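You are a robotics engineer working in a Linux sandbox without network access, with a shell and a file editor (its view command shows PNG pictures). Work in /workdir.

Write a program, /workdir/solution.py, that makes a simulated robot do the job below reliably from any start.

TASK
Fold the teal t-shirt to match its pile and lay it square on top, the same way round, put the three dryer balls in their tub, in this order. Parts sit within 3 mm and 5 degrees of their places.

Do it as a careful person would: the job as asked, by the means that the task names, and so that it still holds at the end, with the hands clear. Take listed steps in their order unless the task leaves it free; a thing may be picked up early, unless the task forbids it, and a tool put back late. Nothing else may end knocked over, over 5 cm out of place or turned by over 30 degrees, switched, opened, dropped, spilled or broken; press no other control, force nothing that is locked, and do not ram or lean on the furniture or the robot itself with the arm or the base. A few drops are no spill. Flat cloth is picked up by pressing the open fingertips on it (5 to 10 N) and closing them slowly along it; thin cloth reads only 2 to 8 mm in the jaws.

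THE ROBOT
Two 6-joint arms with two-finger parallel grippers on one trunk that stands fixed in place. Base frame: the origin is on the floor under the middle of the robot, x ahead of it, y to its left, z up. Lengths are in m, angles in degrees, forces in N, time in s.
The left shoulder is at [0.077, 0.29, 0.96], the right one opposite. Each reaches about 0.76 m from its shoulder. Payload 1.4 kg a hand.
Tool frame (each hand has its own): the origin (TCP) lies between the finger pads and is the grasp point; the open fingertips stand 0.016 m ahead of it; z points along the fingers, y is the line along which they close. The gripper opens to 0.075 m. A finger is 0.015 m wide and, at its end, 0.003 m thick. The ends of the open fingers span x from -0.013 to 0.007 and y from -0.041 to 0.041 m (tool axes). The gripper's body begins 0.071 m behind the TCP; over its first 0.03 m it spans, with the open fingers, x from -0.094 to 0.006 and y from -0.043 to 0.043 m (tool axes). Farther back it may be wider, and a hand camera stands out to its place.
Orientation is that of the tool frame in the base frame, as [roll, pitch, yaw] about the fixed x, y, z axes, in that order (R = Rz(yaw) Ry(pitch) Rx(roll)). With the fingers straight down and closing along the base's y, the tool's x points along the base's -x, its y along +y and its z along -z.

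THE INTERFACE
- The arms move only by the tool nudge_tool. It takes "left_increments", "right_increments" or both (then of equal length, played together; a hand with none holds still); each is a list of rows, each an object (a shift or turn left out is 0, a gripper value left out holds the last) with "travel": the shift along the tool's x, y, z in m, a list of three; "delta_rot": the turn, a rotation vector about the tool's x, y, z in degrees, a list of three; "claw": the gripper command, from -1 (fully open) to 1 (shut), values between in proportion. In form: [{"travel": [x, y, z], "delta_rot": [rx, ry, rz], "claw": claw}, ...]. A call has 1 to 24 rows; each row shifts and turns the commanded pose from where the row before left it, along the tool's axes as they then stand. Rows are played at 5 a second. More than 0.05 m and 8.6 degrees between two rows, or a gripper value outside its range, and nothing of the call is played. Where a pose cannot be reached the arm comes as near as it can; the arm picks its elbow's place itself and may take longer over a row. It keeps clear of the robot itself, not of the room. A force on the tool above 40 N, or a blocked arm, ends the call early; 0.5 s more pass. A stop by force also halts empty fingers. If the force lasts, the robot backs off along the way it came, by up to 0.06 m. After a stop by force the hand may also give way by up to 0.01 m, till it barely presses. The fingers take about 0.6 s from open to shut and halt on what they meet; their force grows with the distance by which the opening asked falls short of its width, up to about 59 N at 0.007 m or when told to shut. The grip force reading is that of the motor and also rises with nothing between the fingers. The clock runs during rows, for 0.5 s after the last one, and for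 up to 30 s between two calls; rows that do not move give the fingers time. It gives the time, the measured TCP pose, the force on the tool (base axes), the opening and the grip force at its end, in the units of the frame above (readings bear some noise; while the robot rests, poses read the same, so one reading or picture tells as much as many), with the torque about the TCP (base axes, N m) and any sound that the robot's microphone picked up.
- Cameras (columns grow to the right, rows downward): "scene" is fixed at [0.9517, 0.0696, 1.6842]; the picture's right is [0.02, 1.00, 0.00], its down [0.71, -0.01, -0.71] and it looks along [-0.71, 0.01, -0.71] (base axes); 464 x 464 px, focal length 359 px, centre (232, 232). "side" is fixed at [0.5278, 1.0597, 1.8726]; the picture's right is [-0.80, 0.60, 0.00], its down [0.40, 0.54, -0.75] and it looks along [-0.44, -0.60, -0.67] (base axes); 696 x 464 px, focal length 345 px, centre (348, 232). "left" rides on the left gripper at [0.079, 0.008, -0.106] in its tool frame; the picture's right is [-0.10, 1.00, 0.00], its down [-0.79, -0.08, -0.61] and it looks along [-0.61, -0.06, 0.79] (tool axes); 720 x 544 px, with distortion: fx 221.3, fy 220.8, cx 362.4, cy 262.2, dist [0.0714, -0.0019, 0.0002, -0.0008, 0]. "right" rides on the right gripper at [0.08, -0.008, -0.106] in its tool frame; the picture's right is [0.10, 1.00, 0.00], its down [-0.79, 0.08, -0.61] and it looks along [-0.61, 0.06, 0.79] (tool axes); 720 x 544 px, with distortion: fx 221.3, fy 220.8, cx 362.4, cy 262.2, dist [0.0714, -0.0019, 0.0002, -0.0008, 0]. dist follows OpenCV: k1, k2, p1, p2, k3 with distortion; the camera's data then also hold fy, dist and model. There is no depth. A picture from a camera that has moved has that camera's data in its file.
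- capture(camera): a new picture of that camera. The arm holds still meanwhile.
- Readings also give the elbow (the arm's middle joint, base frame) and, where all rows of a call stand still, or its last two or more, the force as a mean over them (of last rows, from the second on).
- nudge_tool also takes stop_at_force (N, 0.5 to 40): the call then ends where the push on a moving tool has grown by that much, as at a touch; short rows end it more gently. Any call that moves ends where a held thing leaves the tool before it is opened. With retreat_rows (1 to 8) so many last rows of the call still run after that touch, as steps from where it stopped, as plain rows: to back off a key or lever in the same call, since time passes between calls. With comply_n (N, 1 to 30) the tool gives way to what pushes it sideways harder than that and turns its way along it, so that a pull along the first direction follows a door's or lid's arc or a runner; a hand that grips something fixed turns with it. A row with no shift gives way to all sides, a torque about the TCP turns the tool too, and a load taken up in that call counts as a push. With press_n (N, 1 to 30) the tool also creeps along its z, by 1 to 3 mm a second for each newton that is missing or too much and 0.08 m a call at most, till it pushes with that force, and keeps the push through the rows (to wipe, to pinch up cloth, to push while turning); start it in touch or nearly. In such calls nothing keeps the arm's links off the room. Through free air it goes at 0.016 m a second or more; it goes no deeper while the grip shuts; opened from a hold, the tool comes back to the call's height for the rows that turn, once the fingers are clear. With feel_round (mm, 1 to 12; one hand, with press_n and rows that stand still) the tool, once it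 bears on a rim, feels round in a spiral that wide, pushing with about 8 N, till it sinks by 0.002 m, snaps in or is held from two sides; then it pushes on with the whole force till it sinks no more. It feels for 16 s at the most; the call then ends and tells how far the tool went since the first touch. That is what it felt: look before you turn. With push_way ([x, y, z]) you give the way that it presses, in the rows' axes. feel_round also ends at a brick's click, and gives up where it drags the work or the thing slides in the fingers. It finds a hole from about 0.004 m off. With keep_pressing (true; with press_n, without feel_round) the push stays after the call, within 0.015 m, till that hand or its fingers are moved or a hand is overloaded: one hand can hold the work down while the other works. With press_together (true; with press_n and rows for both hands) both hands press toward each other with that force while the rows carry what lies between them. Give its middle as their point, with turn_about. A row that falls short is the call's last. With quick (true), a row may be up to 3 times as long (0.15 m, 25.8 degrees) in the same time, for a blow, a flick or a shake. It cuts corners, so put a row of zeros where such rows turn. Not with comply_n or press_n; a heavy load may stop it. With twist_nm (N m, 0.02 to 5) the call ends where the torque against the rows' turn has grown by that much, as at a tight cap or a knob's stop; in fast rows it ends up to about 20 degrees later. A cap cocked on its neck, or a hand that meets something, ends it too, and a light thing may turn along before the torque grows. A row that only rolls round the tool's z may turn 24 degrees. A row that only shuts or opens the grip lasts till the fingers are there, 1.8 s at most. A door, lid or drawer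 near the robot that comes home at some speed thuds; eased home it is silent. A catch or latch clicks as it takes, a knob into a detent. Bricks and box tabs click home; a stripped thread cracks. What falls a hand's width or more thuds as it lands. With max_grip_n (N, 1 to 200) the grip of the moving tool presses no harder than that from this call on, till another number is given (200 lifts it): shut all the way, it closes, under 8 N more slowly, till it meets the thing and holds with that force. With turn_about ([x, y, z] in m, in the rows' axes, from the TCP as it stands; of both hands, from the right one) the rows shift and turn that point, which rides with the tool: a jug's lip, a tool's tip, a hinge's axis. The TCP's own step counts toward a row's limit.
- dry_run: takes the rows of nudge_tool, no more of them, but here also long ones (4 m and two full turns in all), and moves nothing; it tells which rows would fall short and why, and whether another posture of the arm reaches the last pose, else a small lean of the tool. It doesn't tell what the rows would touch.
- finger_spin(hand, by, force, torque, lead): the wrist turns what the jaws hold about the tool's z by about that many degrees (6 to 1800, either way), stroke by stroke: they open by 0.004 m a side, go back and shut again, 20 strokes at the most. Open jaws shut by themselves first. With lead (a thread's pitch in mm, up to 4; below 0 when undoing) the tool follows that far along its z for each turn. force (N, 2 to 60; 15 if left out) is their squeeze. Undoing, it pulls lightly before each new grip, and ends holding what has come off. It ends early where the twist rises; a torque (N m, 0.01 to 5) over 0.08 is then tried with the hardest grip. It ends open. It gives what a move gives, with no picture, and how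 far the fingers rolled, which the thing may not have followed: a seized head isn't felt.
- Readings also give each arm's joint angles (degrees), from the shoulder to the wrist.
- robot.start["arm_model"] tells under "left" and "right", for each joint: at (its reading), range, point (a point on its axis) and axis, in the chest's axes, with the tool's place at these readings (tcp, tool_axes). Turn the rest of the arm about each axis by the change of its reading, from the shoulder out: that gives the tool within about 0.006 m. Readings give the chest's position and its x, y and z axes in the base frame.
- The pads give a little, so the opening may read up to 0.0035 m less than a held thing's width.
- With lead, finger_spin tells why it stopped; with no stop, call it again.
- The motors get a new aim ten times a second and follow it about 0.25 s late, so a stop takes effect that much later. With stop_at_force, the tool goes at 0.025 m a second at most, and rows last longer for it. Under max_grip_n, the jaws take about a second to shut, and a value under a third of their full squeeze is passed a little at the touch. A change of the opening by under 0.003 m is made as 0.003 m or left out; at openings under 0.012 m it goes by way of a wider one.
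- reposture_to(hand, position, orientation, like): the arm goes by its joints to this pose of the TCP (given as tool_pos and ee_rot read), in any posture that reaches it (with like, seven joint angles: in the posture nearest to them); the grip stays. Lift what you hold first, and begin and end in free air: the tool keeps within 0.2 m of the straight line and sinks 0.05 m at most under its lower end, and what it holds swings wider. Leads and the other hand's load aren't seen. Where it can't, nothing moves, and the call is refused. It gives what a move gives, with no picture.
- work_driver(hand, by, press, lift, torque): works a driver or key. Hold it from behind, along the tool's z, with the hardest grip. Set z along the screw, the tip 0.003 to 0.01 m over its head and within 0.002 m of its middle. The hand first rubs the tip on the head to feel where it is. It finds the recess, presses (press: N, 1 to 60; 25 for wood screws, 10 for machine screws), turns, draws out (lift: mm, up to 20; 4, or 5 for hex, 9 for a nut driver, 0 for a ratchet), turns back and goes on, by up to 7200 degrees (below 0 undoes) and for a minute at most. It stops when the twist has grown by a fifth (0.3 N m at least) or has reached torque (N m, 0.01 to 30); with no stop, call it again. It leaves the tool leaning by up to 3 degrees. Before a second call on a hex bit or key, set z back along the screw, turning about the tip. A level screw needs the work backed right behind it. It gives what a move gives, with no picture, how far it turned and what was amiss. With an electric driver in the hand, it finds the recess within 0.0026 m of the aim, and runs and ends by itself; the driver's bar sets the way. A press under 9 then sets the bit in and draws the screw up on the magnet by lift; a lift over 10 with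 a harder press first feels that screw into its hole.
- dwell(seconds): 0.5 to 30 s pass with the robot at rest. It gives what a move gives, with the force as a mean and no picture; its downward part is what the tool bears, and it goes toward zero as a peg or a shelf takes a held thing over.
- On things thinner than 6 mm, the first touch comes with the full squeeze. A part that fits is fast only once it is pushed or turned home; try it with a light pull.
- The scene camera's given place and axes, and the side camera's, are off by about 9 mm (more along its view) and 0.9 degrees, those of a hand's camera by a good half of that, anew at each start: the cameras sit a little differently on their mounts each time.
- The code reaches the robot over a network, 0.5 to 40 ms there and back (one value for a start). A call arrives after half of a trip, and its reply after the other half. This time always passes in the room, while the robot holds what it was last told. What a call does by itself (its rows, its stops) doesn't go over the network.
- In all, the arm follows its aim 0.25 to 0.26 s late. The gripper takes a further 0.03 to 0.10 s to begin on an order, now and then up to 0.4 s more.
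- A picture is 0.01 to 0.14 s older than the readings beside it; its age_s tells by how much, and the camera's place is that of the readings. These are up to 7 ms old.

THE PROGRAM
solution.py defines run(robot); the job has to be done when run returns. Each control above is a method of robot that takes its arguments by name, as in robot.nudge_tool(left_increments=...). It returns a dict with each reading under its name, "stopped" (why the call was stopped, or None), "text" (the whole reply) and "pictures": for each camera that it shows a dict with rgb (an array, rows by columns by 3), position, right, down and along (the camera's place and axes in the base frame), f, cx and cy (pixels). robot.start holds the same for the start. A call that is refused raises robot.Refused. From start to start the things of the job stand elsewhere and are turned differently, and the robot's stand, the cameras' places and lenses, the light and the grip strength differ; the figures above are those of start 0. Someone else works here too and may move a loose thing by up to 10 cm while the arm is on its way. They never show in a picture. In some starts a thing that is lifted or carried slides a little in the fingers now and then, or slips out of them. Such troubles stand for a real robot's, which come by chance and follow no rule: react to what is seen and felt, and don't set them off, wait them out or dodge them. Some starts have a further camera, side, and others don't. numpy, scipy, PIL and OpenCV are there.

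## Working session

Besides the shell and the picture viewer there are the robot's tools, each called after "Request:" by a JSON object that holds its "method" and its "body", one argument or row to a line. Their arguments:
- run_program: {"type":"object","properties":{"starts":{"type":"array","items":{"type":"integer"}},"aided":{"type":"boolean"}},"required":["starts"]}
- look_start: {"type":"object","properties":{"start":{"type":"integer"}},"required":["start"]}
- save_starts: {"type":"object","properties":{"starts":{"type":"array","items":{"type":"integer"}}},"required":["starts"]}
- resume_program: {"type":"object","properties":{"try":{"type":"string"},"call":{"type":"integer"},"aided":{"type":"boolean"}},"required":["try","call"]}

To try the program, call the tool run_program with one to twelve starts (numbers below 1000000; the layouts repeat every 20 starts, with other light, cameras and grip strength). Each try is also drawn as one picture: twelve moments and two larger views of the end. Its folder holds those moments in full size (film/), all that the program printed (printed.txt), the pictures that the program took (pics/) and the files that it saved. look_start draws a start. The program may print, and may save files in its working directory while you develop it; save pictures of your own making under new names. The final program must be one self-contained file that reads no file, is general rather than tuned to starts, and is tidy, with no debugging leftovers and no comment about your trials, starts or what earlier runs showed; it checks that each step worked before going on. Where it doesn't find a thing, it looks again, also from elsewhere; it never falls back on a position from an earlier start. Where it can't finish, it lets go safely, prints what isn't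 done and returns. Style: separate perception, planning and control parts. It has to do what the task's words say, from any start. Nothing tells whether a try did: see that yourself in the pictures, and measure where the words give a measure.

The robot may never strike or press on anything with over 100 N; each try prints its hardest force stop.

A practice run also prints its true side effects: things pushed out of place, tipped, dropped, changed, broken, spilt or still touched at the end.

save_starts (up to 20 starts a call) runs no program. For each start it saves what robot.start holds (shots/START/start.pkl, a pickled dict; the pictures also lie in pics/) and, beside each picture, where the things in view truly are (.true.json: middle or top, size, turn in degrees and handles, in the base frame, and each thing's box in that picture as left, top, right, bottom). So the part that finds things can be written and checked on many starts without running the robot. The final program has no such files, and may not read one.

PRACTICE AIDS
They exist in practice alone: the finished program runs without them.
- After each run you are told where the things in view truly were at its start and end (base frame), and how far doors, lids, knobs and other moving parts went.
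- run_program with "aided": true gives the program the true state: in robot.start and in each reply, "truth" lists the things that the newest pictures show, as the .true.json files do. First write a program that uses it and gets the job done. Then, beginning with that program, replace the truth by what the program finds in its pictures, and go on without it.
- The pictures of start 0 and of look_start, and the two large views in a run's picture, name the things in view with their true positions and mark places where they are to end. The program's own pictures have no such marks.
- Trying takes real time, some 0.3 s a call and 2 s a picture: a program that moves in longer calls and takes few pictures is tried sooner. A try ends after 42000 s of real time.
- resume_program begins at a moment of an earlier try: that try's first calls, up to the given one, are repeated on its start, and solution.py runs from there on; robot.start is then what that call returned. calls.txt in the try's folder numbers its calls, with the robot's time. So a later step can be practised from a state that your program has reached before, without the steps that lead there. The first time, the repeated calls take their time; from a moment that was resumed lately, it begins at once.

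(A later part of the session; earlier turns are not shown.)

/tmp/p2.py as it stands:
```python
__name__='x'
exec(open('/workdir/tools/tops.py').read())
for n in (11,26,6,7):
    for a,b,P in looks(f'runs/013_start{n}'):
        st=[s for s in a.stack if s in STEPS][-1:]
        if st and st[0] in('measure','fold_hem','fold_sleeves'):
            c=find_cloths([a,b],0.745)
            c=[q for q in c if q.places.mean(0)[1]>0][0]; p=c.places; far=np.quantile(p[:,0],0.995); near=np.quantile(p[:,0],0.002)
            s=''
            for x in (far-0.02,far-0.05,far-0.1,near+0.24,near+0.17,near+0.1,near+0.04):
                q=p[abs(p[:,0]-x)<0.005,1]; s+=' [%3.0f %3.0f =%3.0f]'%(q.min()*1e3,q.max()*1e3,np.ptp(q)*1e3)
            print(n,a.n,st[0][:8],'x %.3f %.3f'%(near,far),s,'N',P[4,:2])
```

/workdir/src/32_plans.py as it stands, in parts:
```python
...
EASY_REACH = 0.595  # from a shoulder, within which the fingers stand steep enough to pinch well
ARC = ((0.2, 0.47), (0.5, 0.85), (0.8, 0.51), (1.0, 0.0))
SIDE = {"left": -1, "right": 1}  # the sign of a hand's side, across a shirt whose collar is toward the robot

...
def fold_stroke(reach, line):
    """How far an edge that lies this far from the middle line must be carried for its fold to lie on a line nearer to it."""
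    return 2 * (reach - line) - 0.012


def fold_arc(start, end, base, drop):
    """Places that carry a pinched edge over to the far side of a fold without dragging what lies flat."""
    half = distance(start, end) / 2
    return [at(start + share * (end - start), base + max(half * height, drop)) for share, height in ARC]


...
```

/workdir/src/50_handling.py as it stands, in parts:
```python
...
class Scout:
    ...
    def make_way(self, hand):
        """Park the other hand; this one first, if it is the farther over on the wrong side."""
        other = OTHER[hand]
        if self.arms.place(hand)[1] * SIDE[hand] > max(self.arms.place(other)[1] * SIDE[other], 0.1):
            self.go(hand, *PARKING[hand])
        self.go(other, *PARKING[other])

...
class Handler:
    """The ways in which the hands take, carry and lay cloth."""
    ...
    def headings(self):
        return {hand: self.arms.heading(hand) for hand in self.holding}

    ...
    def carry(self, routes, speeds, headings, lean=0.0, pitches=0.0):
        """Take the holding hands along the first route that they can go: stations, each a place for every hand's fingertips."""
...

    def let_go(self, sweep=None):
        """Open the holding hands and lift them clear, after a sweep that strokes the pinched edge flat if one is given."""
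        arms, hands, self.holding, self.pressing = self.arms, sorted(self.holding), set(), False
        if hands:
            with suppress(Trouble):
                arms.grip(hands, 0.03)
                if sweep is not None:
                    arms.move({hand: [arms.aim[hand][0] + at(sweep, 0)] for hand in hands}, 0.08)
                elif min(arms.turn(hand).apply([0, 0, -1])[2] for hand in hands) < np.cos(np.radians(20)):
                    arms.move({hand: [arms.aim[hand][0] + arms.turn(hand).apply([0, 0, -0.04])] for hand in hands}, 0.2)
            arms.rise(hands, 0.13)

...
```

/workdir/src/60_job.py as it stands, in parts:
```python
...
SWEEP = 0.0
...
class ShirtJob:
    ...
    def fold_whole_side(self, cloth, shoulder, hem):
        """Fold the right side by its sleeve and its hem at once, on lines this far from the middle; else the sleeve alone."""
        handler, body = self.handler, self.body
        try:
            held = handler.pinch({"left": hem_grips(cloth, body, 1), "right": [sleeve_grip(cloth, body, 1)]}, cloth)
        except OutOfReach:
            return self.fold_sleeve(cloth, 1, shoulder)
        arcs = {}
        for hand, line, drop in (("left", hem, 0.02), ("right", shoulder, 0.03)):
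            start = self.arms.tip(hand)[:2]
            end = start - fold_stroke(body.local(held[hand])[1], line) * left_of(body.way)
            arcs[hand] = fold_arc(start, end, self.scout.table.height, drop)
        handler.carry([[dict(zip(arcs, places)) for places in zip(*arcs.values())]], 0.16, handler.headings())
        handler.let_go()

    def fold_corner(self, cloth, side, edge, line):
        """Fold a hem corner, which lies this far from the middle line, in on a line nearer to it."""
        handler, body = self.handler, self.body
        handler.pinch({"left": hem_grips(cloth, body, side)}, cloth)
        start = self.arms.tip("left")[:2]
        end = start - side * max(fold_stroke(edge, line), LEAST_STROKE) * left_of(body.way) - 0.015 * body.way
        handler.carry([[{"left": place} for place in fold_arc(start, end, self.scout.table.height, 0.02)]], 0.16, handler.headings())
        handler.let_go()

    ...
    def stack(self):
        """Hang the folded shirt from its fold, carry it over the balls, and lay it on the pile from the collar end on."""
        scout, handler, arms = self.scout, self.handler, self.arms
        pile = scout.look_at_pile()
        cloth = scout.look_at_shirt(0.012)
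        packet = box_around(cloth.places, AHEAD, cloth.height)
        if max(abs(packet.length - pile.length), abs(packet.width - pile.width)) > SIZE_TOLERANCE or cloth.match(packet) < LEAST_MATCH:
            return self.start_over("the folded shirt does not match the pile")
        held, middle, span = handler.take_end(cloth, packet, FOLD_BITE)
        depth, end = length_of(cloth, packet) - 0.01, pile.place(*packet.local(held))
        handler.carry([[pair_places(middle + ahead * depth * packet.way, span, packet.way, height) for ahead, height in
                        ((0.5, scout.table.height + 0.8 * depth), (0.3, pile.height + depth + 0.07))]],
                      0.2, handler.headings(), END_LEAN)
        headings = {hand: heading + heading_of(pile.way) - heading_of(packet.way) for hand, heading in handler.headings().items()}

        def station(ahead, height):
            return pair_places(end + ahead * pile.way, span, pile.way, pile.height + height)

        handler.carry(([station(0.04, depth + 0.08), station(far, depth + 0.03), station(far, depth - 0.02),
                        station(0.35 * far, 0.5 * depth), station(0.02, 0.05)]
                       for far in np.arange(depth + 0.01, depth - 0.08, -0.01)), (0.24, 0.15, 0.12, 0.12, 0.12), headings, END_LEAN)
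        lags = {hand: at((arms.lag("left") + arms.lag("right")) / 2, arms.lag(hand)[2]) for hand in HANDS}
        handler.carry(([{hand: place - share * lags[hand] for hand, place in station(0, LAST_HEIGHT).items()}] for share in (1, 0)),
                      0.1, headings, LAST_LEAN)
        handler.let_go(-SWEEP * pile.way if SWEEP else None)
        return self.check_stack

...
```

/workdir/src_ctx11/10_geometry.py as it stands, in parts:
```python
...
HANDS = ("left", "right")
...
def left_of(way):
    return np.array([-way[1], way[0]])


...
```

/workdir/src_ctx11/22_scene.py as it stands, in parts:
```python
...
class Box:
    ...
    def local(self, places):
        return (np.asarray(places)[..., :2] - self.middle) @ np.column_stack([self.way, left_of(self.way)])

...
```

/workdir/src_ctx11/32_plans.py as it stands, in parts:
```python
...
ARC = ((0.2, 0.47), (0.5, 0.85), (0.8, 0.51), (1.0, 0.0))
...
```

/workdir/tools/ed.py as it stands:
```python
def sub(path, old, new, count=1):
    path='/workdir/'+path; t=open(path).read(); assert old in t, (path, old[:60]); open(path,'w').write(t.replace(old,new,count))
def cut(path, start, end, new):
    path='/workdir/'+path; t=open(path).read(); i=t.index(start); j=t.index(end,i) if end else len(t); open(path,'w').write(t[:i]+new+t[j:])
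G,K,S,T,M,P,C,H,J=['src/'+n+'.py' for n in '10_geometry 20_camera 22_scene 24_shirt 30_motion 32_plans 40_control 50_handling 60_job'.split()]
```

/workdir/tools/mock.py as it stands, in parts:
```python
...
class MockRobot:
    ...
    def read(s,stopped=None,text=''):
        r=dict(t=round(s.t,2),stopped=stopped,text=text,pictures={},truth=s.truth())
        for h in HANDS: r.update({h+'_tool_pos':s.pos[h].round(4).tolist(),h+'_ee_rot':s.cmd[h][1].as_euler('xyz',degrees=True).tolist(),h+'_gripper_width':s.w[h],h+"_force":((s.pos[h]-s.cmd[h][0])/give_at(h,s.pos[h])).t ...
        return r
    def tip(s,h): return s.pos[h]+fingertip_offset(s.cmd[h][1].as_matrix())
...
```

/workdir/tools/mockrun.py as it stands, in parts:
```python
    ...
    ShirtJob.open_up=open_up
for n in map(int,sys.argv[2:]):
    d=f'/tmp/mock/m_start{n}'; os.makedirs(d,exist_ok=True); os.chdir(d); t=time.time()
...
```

```bash
cd /workdir; cat > /tmp/e2.py <<'E'
exec(open('/workdir/tools/ed.py').read())
cut(J,'        arcs = {}\n','    def fold_corner','''        routes = {}
        for hand, line, arc in (("left", hem, ARC), ("right", shoulder, HALF_ARC + ARC[2:])):
            start = self.arms.tip(hand)[:2]
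            end = start - fold_stroke(body.local(held[hand])[1], line) * left_of(body.way)
            routes[hand] = fold_arc(start, end, self.scout.table.height, 0.024, arc)
        handler.carry([[dict(zip(routes, places)) for places in zip(*routes.values())]], 0.14, handler.headings())
        handler.let_go(["left"])
        self.scout.make_way("right")
        handler.carry([[{"right": place} for place in routes["right"][len(ARC):]]], 0.16, handler.headings())
        handler.let_go()

''')
sub(P,'''ARC = ((0.2, 0.47), (0.5, 0.85), (0.8, 0.51), (1.0, 0.0))
''','''ARC = ((0.2, 0.47), (0.5, 0.85), (0.8, 0.51), (1.0, 0.0))  # shares of a fold's stroke, and heights in half strokes
HALF_ARC = ((0.13, 0.36), (0.32, 0.68), (0.47, 0.82), (0.56, 0.8))
''')
sub(P,'def fold_arc(start, end, base, drop):','def fold_arc(start, end, base, drop, arc=ARC):')
sub(P,'for share, height in ARC]','for share, height in arc]')
sub(H,'''    def let_go(self, sweep=None):''','''    def let_go(self, hands=HANDS, sweep=None):''')
sub(H,'''        arms, hands, self.holding, self.pressing = self.arms, sorted(self.holding), set(), False
''','''        arms, hands = self.arms, [hand for hand in hands if hand in self.holding]
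        self.holding, self.pressing = self.holding - set(hands), False
''')
sub(J,'handler.let_go(-SWEEP * pile.way if SWEEP else None)','handler.let_go(HANDS, -SWEEP * pile.way if SWEEP else None)')
sub('tools/mockrun.py','for n in map(int','''_draw=Handler.draw
def draw(s,place,way,length): _draw(s,place,way,length); r.cloth.x[:,:2]+=way*length*0.9
Handler.draw=draw
for n in map(int''')
E
python /tmp/e2.py; (STATE=flat OMP_NUM_THREADS=1 python tools/mockrun.py v5,c2 80 & STATE=flat OMP_NUM_THREADS=1 python tools/mockrun.py v5,c2 82; wait); sed -n '/== draw_clear/,$p' /tmp/mock/m_start80/notes.txt | cut -c1-330 | grep -v -E "pressed|balls" | head -40
```

```text
216 t=179 PRINT Done: the shirt lies on its pile and the balls are in their tub.
min 0
80 real 19 sim 179 awake 42 []
215 t=175 PRINT Done: the shirt lies on its pile and the balls are in their tub.
min 0
82 real 20 sim 175 awake 46 []
71 t=59 == draw_clear min 0 ([[675, 302, 742], [606, 107, 742], [303, 121, 742], [331, 189, 742], [227, 183, 744]], 0.75)
71 t=59   body Box([0.452, 0.187] hd -179.7 L 0.475 W 0.356) shoulders [0.091, 0.108] hems [0.071, 0.121]
71 t=59   strip Box([0.453, 0.204] hd -177.1 L 0.462 W 0.194) match 0.91
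71 t=59   box Box([0.453, 0.204] hd -177.1 L 0.462 W 0.194) match 0.91 length 0.458
76 t=65   drawn [[0.564, 0.21], [0.999, 0.051], 0.036] [0.594, 0.213, 0.861] ([[675, 302, 742], [606, 107, 742], [303, 121, 742], [331, 189, 742], [227, 183, 744]], 0.75)
82 t=68   body Box([0.484, 0.189] hd -179.7 L 0.475 W 0.356) shoulders [0.092, 0.108] hems [0.071, 0.121]
82 t=68   strip Box([0.486, 0.206] hd -177.1 L 0.461 W 0.194) match 0.91
82 t=68   box Box([0.486, 0.206] hd -177.1 L 0.461 W 0.194) match 0.91 length 0.457
82 t=68 == fold_across min 0 ([[708, 304, 742], [638, 109, 742], [335, 122, 742], [363, 191, 742], [259, 184, 744]], 0.75)
82 t=68   body Box([0.484, 0.189] hd -179.7 L 0.475 W 0.356) shoulders [0.092, 0.108] hems [0.071, 0.121]
82 t=68   strip Box([0.486, 0.206] hd -177.1 L 0.461 W 0.194) match 0.91
82 t=68   box Box([0.486, 0.206] hd -177.1 L 0.461 W 0.194) match 0.91 length 0.457
88 t=72   closer [0.268, 0.278] [0.0, 0.0] slant 0.0 lean 24
89 t=72   closer [0.306, 0.13] [2.0, 0.0] slant -0.0 lean 24
92 t=77   held {'left': [0.275, 0.273], 'right': [0.308, 0.13]} [(0.004, 24, -83), (0.004, 24, -270)] ([[706, 294, 742], [641, 109, 742], [310, 130, 742], [361, 188, 742], [307, 197, 755]], 0.75)
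94 t=78   carried [[[0.288, 0.283, 0.786], [0.296, 0.125, 0.786]]] at [[0.289, 0.277, 0.786], [0.296, 0.131, 0.786]] [0.004, 0.004] ([[687, 278, 742], [632, 110, 742], [296, 131, 786], [361, 188, 742], [312, 200, 785]], 0.75)
96 t=79   carried [[[0.288, 0.289, 0.786], [0.297, 0.12, 0.786]]] at [[0.289, 0.277, 0.786], [0.296, 0.131, 0.786]] [0.004, 0.004] ([[687, 278, 742], [632, 110, 742], [296, 131, 786], [361, 188, 742], [313, 200, 784]], 0.75)
96 t=79   took [[0.291, 0.204], [0.292, 0.204], 0.152] span 0.147
98 t=84   carried [[[0.183, 0.275, 0.891], [0.191, 0.123, 0.891]], [[0.228, 0.277, 0.846], [0.236, 0.125, 0.846]], [[0.555, 0.294, 0.771], [0.563, 0.142, 0.771]]] at [[0.555, 0.291, 0.771], [0.563, 0.145, 0.771]] [0.004, 0.004] ([[485, 262, 742], [469, 76, 742], [563, 145, 771], [425, 211, 742], [561, 213, 748]], 0.75)
101 t=87   let go ([[485, 262, 742], [469, 76, 742], [568, 168, 742], [417, 215, 742], [560, 206, 742]], 0.75)
101 t=87 == stack min 0 ([[485, 262, 742], [469, 76, 742], [568, 168, 742], [417, 215, 742], [560, 206, 742]], 0.75)
109 t=93   pile Box([0.412, -0.387] hd -5.4 L 0.230 W 0.204)
115 t=96   box Box([0.456, 0.201] hd 0.0 L 0.227 W 0.245) match 0.87 length 0.230
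121 t=100   closer [0.342, 0.314] [6.0, 0.0] slant 0.0 lean 24
122 t=100   closer [0.36, 0.086] [6.0, 0.0] slant -0.0 lean 24
125 t=105   held {'left': [0.349, 0.306], 'right': [0.363, 0.089]} [(0.004, 24, -82), (0.004, 24, 82)] ([[476, 254, 742], [451, 82, 742], [560, 169, 742], [388, 218, 742], [557, 205, 742]], 0.75)
127 t=106   carried [[[0.362, 0.318, 0.786], [0.362, 0.082, 0.786]]] at [[0.362, 0.309, 0.786], [0.362, 0.091, 0.786]] [0.004, 0.004] ([[461, 252, 742], [444, 78, 742], [551, 170, 742], [376, 224, 742], [550, 204, 743]], 0.75)
127 t=106   took [[0.356, 0.2], [0.362, 0.2], 0.223] span 0.218
129 t=109   carried [[[0.472, 0.312, 0.917], [0.472, 0.088, 0.917]], [[0.428, 0.312, 1.071], [0.428, 0.088, 1.071]]] at [[0.428, 0.309, 1.071], [0.428, 0.091, 1.071]] [0.004, 0.004] ([[422, 320, 897], [469, 86, 930], [447, 110, 846], [403, 296, 982], [437, 207, 822]], 0.75)
132 t=117   carried [[[0.362, -0.272, 1.081], [0.342, -0.494, 1.081]], [[0.542, -0.289, 1.031], [0.521, -0.511, 1.031]], [[0.343, -0.27, 0.831], [0.322, -0.492, 0.831]]] at [[0.342, -0.272, 0.831], [0.322, -0.49, 0.831]] [0.004, 0.004] ([[494, -284, 763], [396, -452, 783], [395, -497, 806], [360, -246, 742], [451, -387, 783]], 0
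134 t=118   carried [[[0.323, -0.268, 0.803], [0.302, -0.49, 0.803]]] at [[0.322, -0.27, 0.803], [0.302, -0.488, 0.803]] [0.004, 0.004] ([[489, -282, 762], [410, -468, 783], [390, -478, 783], [334, -334, 783], [449, -385, 783]], 0.75)
137 t=121   let go ([[435, -299, 799], [365, -470, 808], [400, -487, 783], [323, -331, 783], [449, -385, 783]], 0.75)
137 t=121 == check_stack min 0 ([[435, -299, 799], [365, -470, 808], [400, -487, 783], [323, -331, 783], [449, -385, 783]], 0.75)
216 t=179 missing 0
216 t=179   let go ([[435, -299, 799], [365, -470, 808], [400, -487, 783], [323, -331, 783], [449, -385, 783]], 0.75)
```

```bash
cd /workdir && ls && wc -l src/*.py && cat exp/v5.py && cat exp/p2.py | head -80
```

```text
exp
pics
runs
shots
solution.py
src
src_ctx10
src_ctx11
src_ctx4
src_ctx5
src_ctx7
src_ctx9
start0
tools
view
   60 src/10_geometry.py
  204 src/20_camera.py
  222 src/22_scene.py
  210 src/24_shirt.py
  150 src/30_motion.py
  216 src/32_plans.py
  131 src/40_control.py
  350 src/50_handling.py
  390 src/60_job.py
 1933 total
MINUTES=112
ORDER=[80,81,82,83,84,85,86,87,88,89,90,91]
def VARIANTS(n):
    k=ORDER.index(n) if n in ORDER else n%12
    a,b,c=k%2,k//2%2,k//4%2
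    return dict(LEAST_MATCH=0.68,SIZE_TOLERANCE=0.09,FIRST=(-1,1)[k%3==2],ROLL_HEIGHT=(0.085,0.065)[a],SWEEP=(0.0,0.025)[b],FOLD_BITE=(0.03,0.04)[a^c])
def run(robot):
    arms=Arms(robot); out=[]
    arms.move({h:[(LOOKOUTS[h][1][0],attitude(0,LOOKOUTS[h][1][1]))] for h in HANDS},0.7)
    arms.move({'left':[((0.3,0.42,1.0),attitude(0,10))],'right':[((0.3,0.1,1.0),attitude(40,15))]},0.7)
    for x in (0.24,0.26,0.29):
        for y in (0.22,0.265,0.31):
            try:
                P={}; bodies=[]; L=[]
                for h in HANDS:
                    tip=np.array([x,y-SIDE[h]*0.076,0.74])
                    t=rank_attitudes(h,tip,0.74,bodies,0.0,attitude(85*SIDE[h],24),most_lean=39)[0]
                    p=tip-fingertip_offset(t.as_matrix()); bodies=hand_body(p,t); hd=heading_of(t.apply([0,1,0]))-90
                    P[h]=[(p+(0,0,0.15),t),(p-(0,0,0.02),t)]+[carry_pose(h,tip+(a,0,z),hd,24,0,0.74,[]) for a,z in ((0,0.32),(0.02,0.18),(0.15,0.09),(0.26,0.03))]
                    L.append(round(np.degrees(np.arccos(-t.apply([0,0,1])[2]))))
                out.append((x,y,L,[int(arms.can_go({h:P[h][:k] for h in HANDS})) for k in (2,3,6)]))
            except Exception as e: out.append((x,y,str(e)))
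    for y in (0.265,0.28):
        for e in (0.635,0.65):
            try: out.append((y,e,arms.can_go({h:[carry_pose(h,np.array([a,y-SIDE[h]*0.165,z]),-45*SIDE[h],0,0,0.74,[]) for a,z in ((0.36,1.27),(0.187,1.25),(0.187,1.17),(e-0.04,0.81),(e,0.76))] for h in HANDS})))
            except Exception as ex: out.append((y,e,str(ex)))
    print(out)
```

```bash
cd /workdir && cat src/60_job.py
```

```text
# ======================================================================================
# The job: the shirt
# ======================================================================================

MOST_STARTS, MOST_LAYS = 5, 4
HELD_BACK, PEEK_LEAN = 0.06, -18.0  # how far short of its place a sleeve halts for a look at the fold, and the hand's lean there
FOLDED_SHOULDER, FOLDED_HEM = 0.14, 0.127  # from the middle line, within which a side counts as folded in
LEAST_STROKE = 0.1  # a shorter fold springs back
WAIST = 0.008  # by which the shirt is folded narrower at the hem than at the shoulders
EDGE_ROOM = 0.033  # that a pinch needs between the cloth and the table's edge
SWEEP = 0.0
FIRST = -1
DRAG_HEIGHT, DRAG_SLACK = 0.15, 0.084  # to which the shoulders are lifted, and by how much that draws the shirt along
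ROLL_HEIGHT, FOLD_LOOP = 0.085, 0.034  # at which they go over, and the length that the fold across takes up
LAST_LEAN, LAST_HEIGHT = 24.0, 0.022
LEAST_FLAT, LEAST_MATCH, SIZE_TOLERANCE = 0.87, 0.78, 0.06
EXTRA_WIDTH, EXTRA_LENGTH = -0.005, 0.018  # of the folded shirt, over the outline of the pile's rounded top


class ShirtJob:
    """Folds the shirt and lays it on the pile. Each step looks first, and gives the step that is to follow."""

    def __init__(self, arms, scout, handler):
        self.arms, self.scout, self.handler = arms, scout, handler
        self.first_grips, self.starts, self.lays = [], 1, 0
        self.lay = self.body = self.sighting = None

    def run(self):
        """Go through the steps, trying again or starting over after trouble; tells whether the shirt got done."""
        step, failures = self.open_up, 0
        while step is not None and self.starts <= MOST_STARTS:
            try:
                step, failures = step(), 0
            except Trouble as trouble:
                print(f"{step.__name__}: {trouble}")
                self.handler.put_down()
                failures += 1
                if failures > 2 or isinstance(trouble, OutOfReach):
                    step, failures = self.start_over("the step does not come off"), 0
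        return step is None

    def start_over(self, reason, grips=()):
        print(f"starting over: {reason}")
        self.first_grips, self.starts, self.lays = list(grips), self.starts + 1, 0
        return self.open_up

    def open_up(self):
        """Get hold of two tips of the shirt that lie far apart, and lay it out doubled between them."""
        scout, handler, table = self.scout, self.handler, self.scout.table
        firsts, self.first_grips = self.first_grips, []
        cloth = scout.sight_shirt()
        if cloth is None:
            return self.fetch
        middle = cloth.places.mean(0)
        grips = firsts + sorted(grips_at_tips(cloth, middle, 10), key=lambda grip: grip.edge[0] > middle[0] + 0.03)
        for pick in range(4):
            try:
                held = handler.pinch({"left": grips}, cloth)["left"]
            except OutOfReach:
                return self.fetch
            by_corner = pick > 0 or any(distance(held, first.edge) < 0.04 for first in firsts)
            handler.trail_out()
            scout.go("right", (table.near + 0.07, table.right + 0.03, table.height + 0.31), 16)
            cloth = scout.shirt_in([scout.eyes.look("right")])
            if cloth is None:
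                raise Trouble("the shirt is not in sight")
            grips = grips_at_tips(cloth, self.arms.tip("left")[:2], 3)
            long_enough = distance(grips[0].edge, self.arms.tip("left")[:2]) > NECK[1] - 0.01 * pick
            if by_corner and long_enough and handler.choose_grip("right", grips[:1]):
                break
            handler.let_go()
        else:
            raise Trouble("no two tips of the shirt could be had")
        handler.pinch({"right": grips[:1]}, cloth)
        self.lay = handler.lay_out(BY_TIPS)
        return self.spread_out

    def fetch(self):
        """Bring the shirt back to the free part of the table from where only the right hand reaches it."""
        scout, handler = self.scout, self.handler
        cloths = scout.find("right", lambda views: find_cloths(views, scout.pile.height, within=scout.table.cells(WORK_AREA)))
        if cloths is None:
            raise Trouble("the shirt is not in sight")
        cloth = max(cloths, key=lambda cloth: (scout.pile.outside(cloth.places) > 0.01).sum())
        grips = grips_at_tips(cloth, scout.pile.middle, 8)
        handler.pinch({"right": [replace(grip, bite=0.04) for grip in grips]}, cloth)
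        handler.carry([[{"right": self.arms.tip("right") + (0, 0, 0.2)}]], 0.24, handler.headings())
        handler.put_down()
        return self.start_over("the shirt was out of the left hand's reach")

    def spread_out(self):
        """Take the laid shirt where it will hang more open, and lay it again: in the end by its hem, front down."""
        cloth = self.scout.look_at_shirt()
        spread = find_spread(cloth, self.lay)
        if spread.lies_open() and wearers_right(cloth) * left_of(spread.outline().way)[1] < 0:
            return self.start_over("the shirt would come to lie front up", grips_to_start_over(cloth, spread))
        for grips, laying in holds_for(cloth, spread) if self.lays < MOST_LAYS else []:
            with suppress(OutOfReach):
                self.handler.pinch(grips, cloth)
                self.lay, self.lays = self.handler.lay_out(laying), self.lays + 1
                return self.measure if laying == BY_HEM else self.spread_out
        return self.start_over("the shirt does not come open", grips_to_start_over(cloth, spread))

    def measure(self):
        """See that the shirt lies flat and front down, and where its middle line runs."""
        cloth = self.scout.look_at_shirt()
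        flat = find_flat(cloth)
        if flat.overlap < LEAST_FLAT:
            return self.spread_out
        self.body, self.sighting = find_body(cloth, flat), cloth
        return self.fold_sides

    def follow_body(self):
        """Look at the partly folded shirt, and move its body along if it has shifted."""
        cloth = self.scout.look_at_shirt()
        shift = find_drift(self.sighting, cloth)[0]
        self.body, self.sighting = replace(self.body, middle=self.body.middle + shift), cloth
        core = cloth.grid.paint(Box(self.body.place(0.12, 0), self.body.way, 0.14, 0.13, 0.0).corners())
        if cloth.mask[core].mean() < 0.95:
            raise Trouble("the shirt no longer lies flat")
        return cloth

    @property
    def width(self):
        return self.scout.pile.width + EXTRA_WIDTH

    def fold_sides(self):
        """Fold both sides in over the back, the right one parallel to the left one and at the pile's width from it."""
        half = self.width / 2
        for _ in range(7):
            cloth, body = self.follow_body(), self.body
            open_sleeve = {side: side_edge(cloth, body, side, 0.25, 0.48).max(initial=0) > FOLDED_SHOULDER for side in (-1, 1)}
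            hems = {side: hem_edge(cloth, body, side) for side in (-1, 1)}
            shoulder = np.clip(self.width - (shoulder_edge(cloth, body, -1) or half), half - 0.015, half + 0.015)
            hem = self.width - WAIST - hems[-1]
            if FIRST == 1 and open_sleeve[1] and open_sleeve[-1]:
                self.fold_whole_side(cloth, half, half - 0.015 - WAIST)
            elif open_sleeve[-1]:
                other = shoulder_edge(cloth, body, 1) or half
                self.fold_sleeve(cloth, -1, self.width - other if abs(other - half) < 0.02 else half)
            elif hems[-1] > FOLDED_HEM:
                self.fold_corner(cloth, -1, hems[-1], half)
            elif open_sleeve[1]:
                self.fold_whole_side(cloth, shoulder, hem)
            elif hems[1] > hem + 0.03:
                self.fold_corner(cloth, 1, hems[1], hem)
            else:
                break
        return self.draw_clear

    def fold_sleeve(self, cloth, side, line):
        """Carry a sleeve over the back, until the fold is seen to lie this far from the middle line."""
        scout, handler, body = self.scout, self.handler, self.body
        held = handler.pinch({"left": [sleeve_grip(cloth, body, side)]}, cloth)["left"]
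        start, inward, heading = self.arms.tip("left")[:2], -side * left_of(body.way), {"left": heading_of(-body.way)}
        halt = start + (fold_stroke(side * body.local(held)[1], line) - HELD_BACK) * inward
        handler.carry([[{"left": place} for place in fold_arc(start, halt, scout.table.height, 0.044)]], 0.16, heading, PEEK_LEAN)
        close = scout.close_up(scout.eyes.look("left"), cloth, halt, 0.26)
        edge = close and find_fold(cloth, close, body, side)
        rest = HELD_BACK if edge is None else np.clip(2 * (edge - line), -0.02, 0.16)
        handler.carry([[{"left": at(halt + share * rest * inward, scout.table.height + height)}
                        for share, height in ((0.8, 0.04), (1.0, 0.024))]], 0.12, heading)
        handler.let_go()

    def fold_whole_side(self, cloth, shoulder, hem):
        """Fold the right side by its sleeve and its hem at once, on lines this far from the middle; else the sleeve alone."""
        handler, body = self.handler, self.body
        try:
            held = handler.pinch({"left": hem_grips(cloth, body, 1), "right": [sleeve_grip(cloth, body, 1)]}, cloth)
        except OutOfReach:
            return self.fold_sleeve(cloth, 1, shoulder)
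        routes = {}
        for hand, line, arc in (("left", hem, ARC), ("right", shoulder, HALF_ARC + ARC[2:])):
            start = self.arms.tip(hand)[:2]
            end = start - fold_stroke(body.local(held[hand])[1], line) * left_of(body.way)
            routes[hand] = fold_arc(start, end, self.scout.table.height, 0.024, arc)
        handler.carry([[dict(zip(routes, places)) for places in zip(*routes.values())]], 0.14, handler.headings())
        handler.let_go(["left"])
        self.scout.make_way("right")
        handler.carry([[{"right": place} for place in routes["right"][len(ARC):]]], 0.16, handler.headings())
        handler.let_go()

    def fold_corner(self, cloth, side, edge, line):
        """Fold a hem corner, which lies this far from the middle line, in on a line nearer to it."""
        handler, body = self.handler, self.body
        handler.pinch({"left": hem_grips(cloth, body, side)}, cloth)
        start = self.arms.tip("left")[:2]
        end = start - side * max(fold_stroke(edge, line), LEAST_STROKE) * left_of(body.way) - 0.015 * body.way
        handler.carry([[{"left": place} for place in fold_arc(start, end, self.scout.table.height, 0.02)]], 0.16, handler.headings())
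        handler.let_go()

    def draw_clear(self):
        """Draw the narrow shirt away from the table's edge, until there is room for a finger in front of the shoulders."""
        for _ in range(2):
            cloth = self.follow_body()
            strip = find_strip(cloth, self.body)
            if abs(strip.width - self.width) > 0.05 or cloth.match(strip) < 0.75:
                return self.start_over("the sides did not fold straight")
            nearest = min(grip.edge[0] for grip, in end_grips(cloth, strip, SHOULDER_BITE).values())
            short = self.scout.table.near + EDGE_ROOM - nearest
            if short < 0.008:
                break
            self.handler.draw(strip.place(0.12 - strip.length / 2, 0), -strip.way, short + 0.015)
        return self.fold_across

    def fold_across(self):
        """Draw the shirt nearer by its shoulders, then roll them over onto the hem, low enough for the sleeves to stay in."""
        scout, handler, table = self.scout, self.handler, self.scout.table
        cloth = self.follow_body()
        strip = find_strip(cloth, self.body)
        held, middle, span = handler.take_end(cloth, strip, SHOULDER_BITE)
        top = scout.pile.length + EXTRA_LENGTH - strip.length / 2 + strip.local(held)[0]

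        def station(ahead, height):
            return pair_places(middle - ahead * strip.way, span, -strip.way, table.height + height)

        def route(back, short):
            end = back - DRAG_SLACK + 2 * top + FOLD_LOOP - short
            return [station(back, DRAG_HEIGHT), station(back + 0.045, 0.02 + ROLL_HEIGHT), station(back + 0.13, ROLL_HEIGHT),
                    station(end - 0.09, ROLL_HEIGHT), station(end - 0.02, 0.052), station(end, 0.03)]

        back = table.near - 0.035 - middle[0]
        handler.carry((route(back + less, short) for less, short in ((0, 0), (0.012, 0), (0, 0.015), (0.012, 0.025), (0.025, 0.04))),
                      0.16, handler.headings(), END_LEAN)
        handler.let_go()
        return self.stack

    def stack(self):
        """Hang the folded shirt from its fold, carry it over the balls, and lay it on the pile from the collar end on."""
        scout, handler, arms = self.scout, self.handler, self.arms
        pile = scout.look_at_pile()
        cloth = scout.look_at_shirt(0.012)
        packet = box_around(cloth.places, AHEAD, cloth.height)
        if max(abs(packet.length - pile.length), abs(packet.width - pile.width)) > SIZE_TOLERANCE or cloth.match(packet) < LEAST_MATCH:
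            return self.start_over("the folded shirt does not match the pile")
        held, middle, span = handler.take_end(cloth, packet, FOLD_BITE)
        depth, end = length_of(cloth, packet) - 0.01, pile.place(*packet.local(held))
        handler.carry([[pair_places(middle + ahead * depth * packet.way, span, packet.way, height) for ahead, height in
                        ((0.5, scout.table.height + 0.8 * depth), (0.3, pile.height + depth + 0.07))]],
                      0.2, handler.headings(), END_LEAN)
        headings = {hand: heading + heading_of(pile.way) - heading_of(packet.way) for hand, heading in handler.headings().items()}

        def station(ahead, height):
            return pair_places(end + ahead * pile.way, span, pile.way, pile.height + height)

        handler.carry(([station(0.04, depth + 0.08), station(far, depth + 0.03), station(far, depth - 0.02),
                        station(0.35 * far, 0.5 * depth), station(0.02, 0.05)]
                       for far in np.arange(depth + 0.01, depth - 0.08, -0.01)), (0.24, 0.15, 0.12, 0.12, 0.12), headings, END_LEAN)
        lags = {hand: at((arms.lag("left") + arms.lag("right")) / 2, arms.lag(hand)[2]) for hand in HANDS}
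        handler.carry(([{hand: place - share * lags[hand] for hand, place in station(0, LAST_HEIGHT).items()}] for share in (1, 0)),
                      0.1, headings, LAST_LEAN)
        handler.let_go(HANDS, -SWEEP * pile.way if SWEEP else None)
        return self.check_stack

    def check_stack(self):
        scout, pile = self.scout, self.scout.pile
        cloths = scout.find("right", lambda views: find_cloths(views, pile.height + 0.01))
        tops = [cloth for cloth in cloths or [] if pile.outside(cloth.places.mean(0)) < 0]
        if not tops or pile.outside(tops[0].rim).max() > 0.06:
            return self.start_over("the shirt does not lie square on the pile")
        return None


# ======================================================================================
# The job: the balls
# ======================================================================================

BALL_COUNT, BALL_SQUEEZE = 3, 15.0
RELEASE_HEIGHT = 0.018  # of a ball's middle over the tub's rim, so that the fingers open above the rim


class BallJob:
    """Puts the balls in their tub."""

    def __init__(self, arms, scout):
        self.arms, self.scout = arms, scout

    def run(self):
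        """Move ball after ball, looking in between; gives the number of balls that are not seen in the tub."""
        missing = BALL_COUNT
        for _ in range(10):
            try:
                loose, inside = self.look()
                missing = max(BALL_COUNT - len(inside), len(loose))
                if not loose:
                    break
                self.move_ball(loose, inside)
            except Trouble as trouble:
                print(f"balls: {trouble}")
                self.set_down()
        return missing

    def look(self):
        """The balls outside the tub, the nearest first, and those in it."""
        scout, table = self.scout, self.scout.table
        scout.make_way("right")
        scout.go("right", at((scout.tub.middle if scout.tub else table.board) - (0.18, 0.02), table.height + 0.26), 20)
        close = [scout.eyes.look("right")]
        scout.tub = find_tub(close, table) or scout.find("right", lambda views: find_tub(views, table))
        if scout.tub is None:
            raise Trouble("the tub is not in sight")
        inside = [ball for ball in find_balls(close, table.height + BALL_HEIGHT) if scout.tub.outside(ball) < 0]
        loose = []

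        def all_found(views):
            loose[:] = [ball for ball in find_balls(views, table.height + BALL_HEIGHT) if scout.tub.outside(ball) > 0.005
                        and ball[0] > table.near]
            return len(loose) + len(inside) >= BALL_COUNT

        if not scout.find("right", all_found) and not loose:
            scout.find("left", all_found)
        return sorted(loose, key=lambda ball: ball[0]), inside

    def reach(self, hand, place, obstacles, **options):
        """An attitude in which a hand can come down on a place; None if there is none."""
        floor = self.scout.table.height + BALL_HEIGHT - BALL_RADIUS
        for turn in rank_attitudes(hand, place - (0, 0, 0.012), floor, obstacles, **options):
            if self.arms.can_go({hand: [(place + (0, 0, height), turn) for height in (0.12, 0.0)]}):
                return turn
        return None

    def move_ball(self, loose, inside):
        arms, scout, ball = self.arms, self.scout, loose[0]
        obstacles = ball_spheres(loose[1:] + inside) + rim_spheres(scout.tub)
        hand = "right" if ball[1] < 0.08 else "left"
        scout.make_way(hand)
        nearest = min((sphere[:2] for sphere in obstacles), key=lambda place: distance(place, ball[:2]))
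        turn = self.reach(hand, ball, obstacles, jaws=heading_of(nearest - ball[:2]) + 90 if distance(nearest, ball[:2]) < 0.07 else None)
        if turn is None:
            raise Trouble("a ball is out of reach")
        arms.move({hand: [(ball + (0, 0, 0.14), turn), ball + (0, 0, HOVER)]}, (0.5, 0.24), FULL_OPENING)
        seen = find_balls([scout.eyes.look(hand)], ball[2], Grid(ball[:2] - 0.07, ball[:2] + 0.07))
        near = [other for other in seen if distance(other, ball) < 0.025]
        if not near:
            raise Trouble("a ball is no longer where it was seen")
        ball = near[0] - arms.lag(hand)
        arms.move({hand: [ball + (0, 0, 0.045), ball]}, 0.1)
        arms.grip([hand], 0.0, max_grip_n=BALL_SQUEEZE)
        self.check_hold(hand)
        arms.move({hand: [ball + (0, 0, 0.1)]}, 0.2)
        for spot in free_spots(scout.tub, inside):
            spot = at(spot, scout.tub.height + RELEASE_HEIGHT)
            turn = self.reach(hand, spot, obstacles, like=arms.wish[hand], tilt=40)
            if turn is not None:
                break
        else:
            raise Trouble("the tub is out of reach")
        arms.move({hand: [(spot + (0, 0, 0.05), turn)]}, 0.2, rest=1)
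        self.check_hold(hand)
        arms.move({hand: [spot - arms.lag(hand)]}, 0.08)
        arms.grip([hand], 2 * BALL_RADIUS + 0.012)
        arms.rise([hand], 0.1)

    def holds(self, hand):
        return 1.4 * BALL_RADIUS < self.arms.opening(hand) < 2.3 * BALL_RADIUS

    def check_hold(self, hand):
        if not self.holds(hand):
            raise Trouble("the ball is not between the fingers")

    def set_down(self):
        """Put a ball that is still in a hand down on the bare table."""
        arms, table = self.arms, self.scout.table
        for hand in filter(self.holds, HANDS):
            spot = np.array([table.near + 0.12, table.board[1] + 0.08, table.height + BALL_RADIUS + 0.003])
            with suppress(Trouble):
                arms.rise([hand], 0.08)
                arms.move({hand: [(spot + (0, 0, 0.12), attitude(bearing(hand, spot), 6)), spot]}, (0.2, 0.1))
                arms.grip([hand], FULL_OPENING)


def run(robot):
    arms = Arms(robot)
    scout = Scout(robot, arms)
    handler = Handler(arms, scout)
    undone = ["the shirt is not folded and on its pile", "the balls are not in their tub"]
    try:
        scout.survey()
        if ShirtJob(arms, scout, handler).run():
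            missing = BallJob(arms, scout).run()
            undone = [f"{missing} of the balls are not seen in the tub"] if missing else []
    except Trouble as trouble:
        print(trouble)
    handler.let_go()
    with suppress(Trouble):
        scout.make_way("right")
        scout.make_way("left")
    print("Not done: " + "; ".join(undone) if undone else "Done: the shirt lies on its pile and the balls are in their tub.")
```

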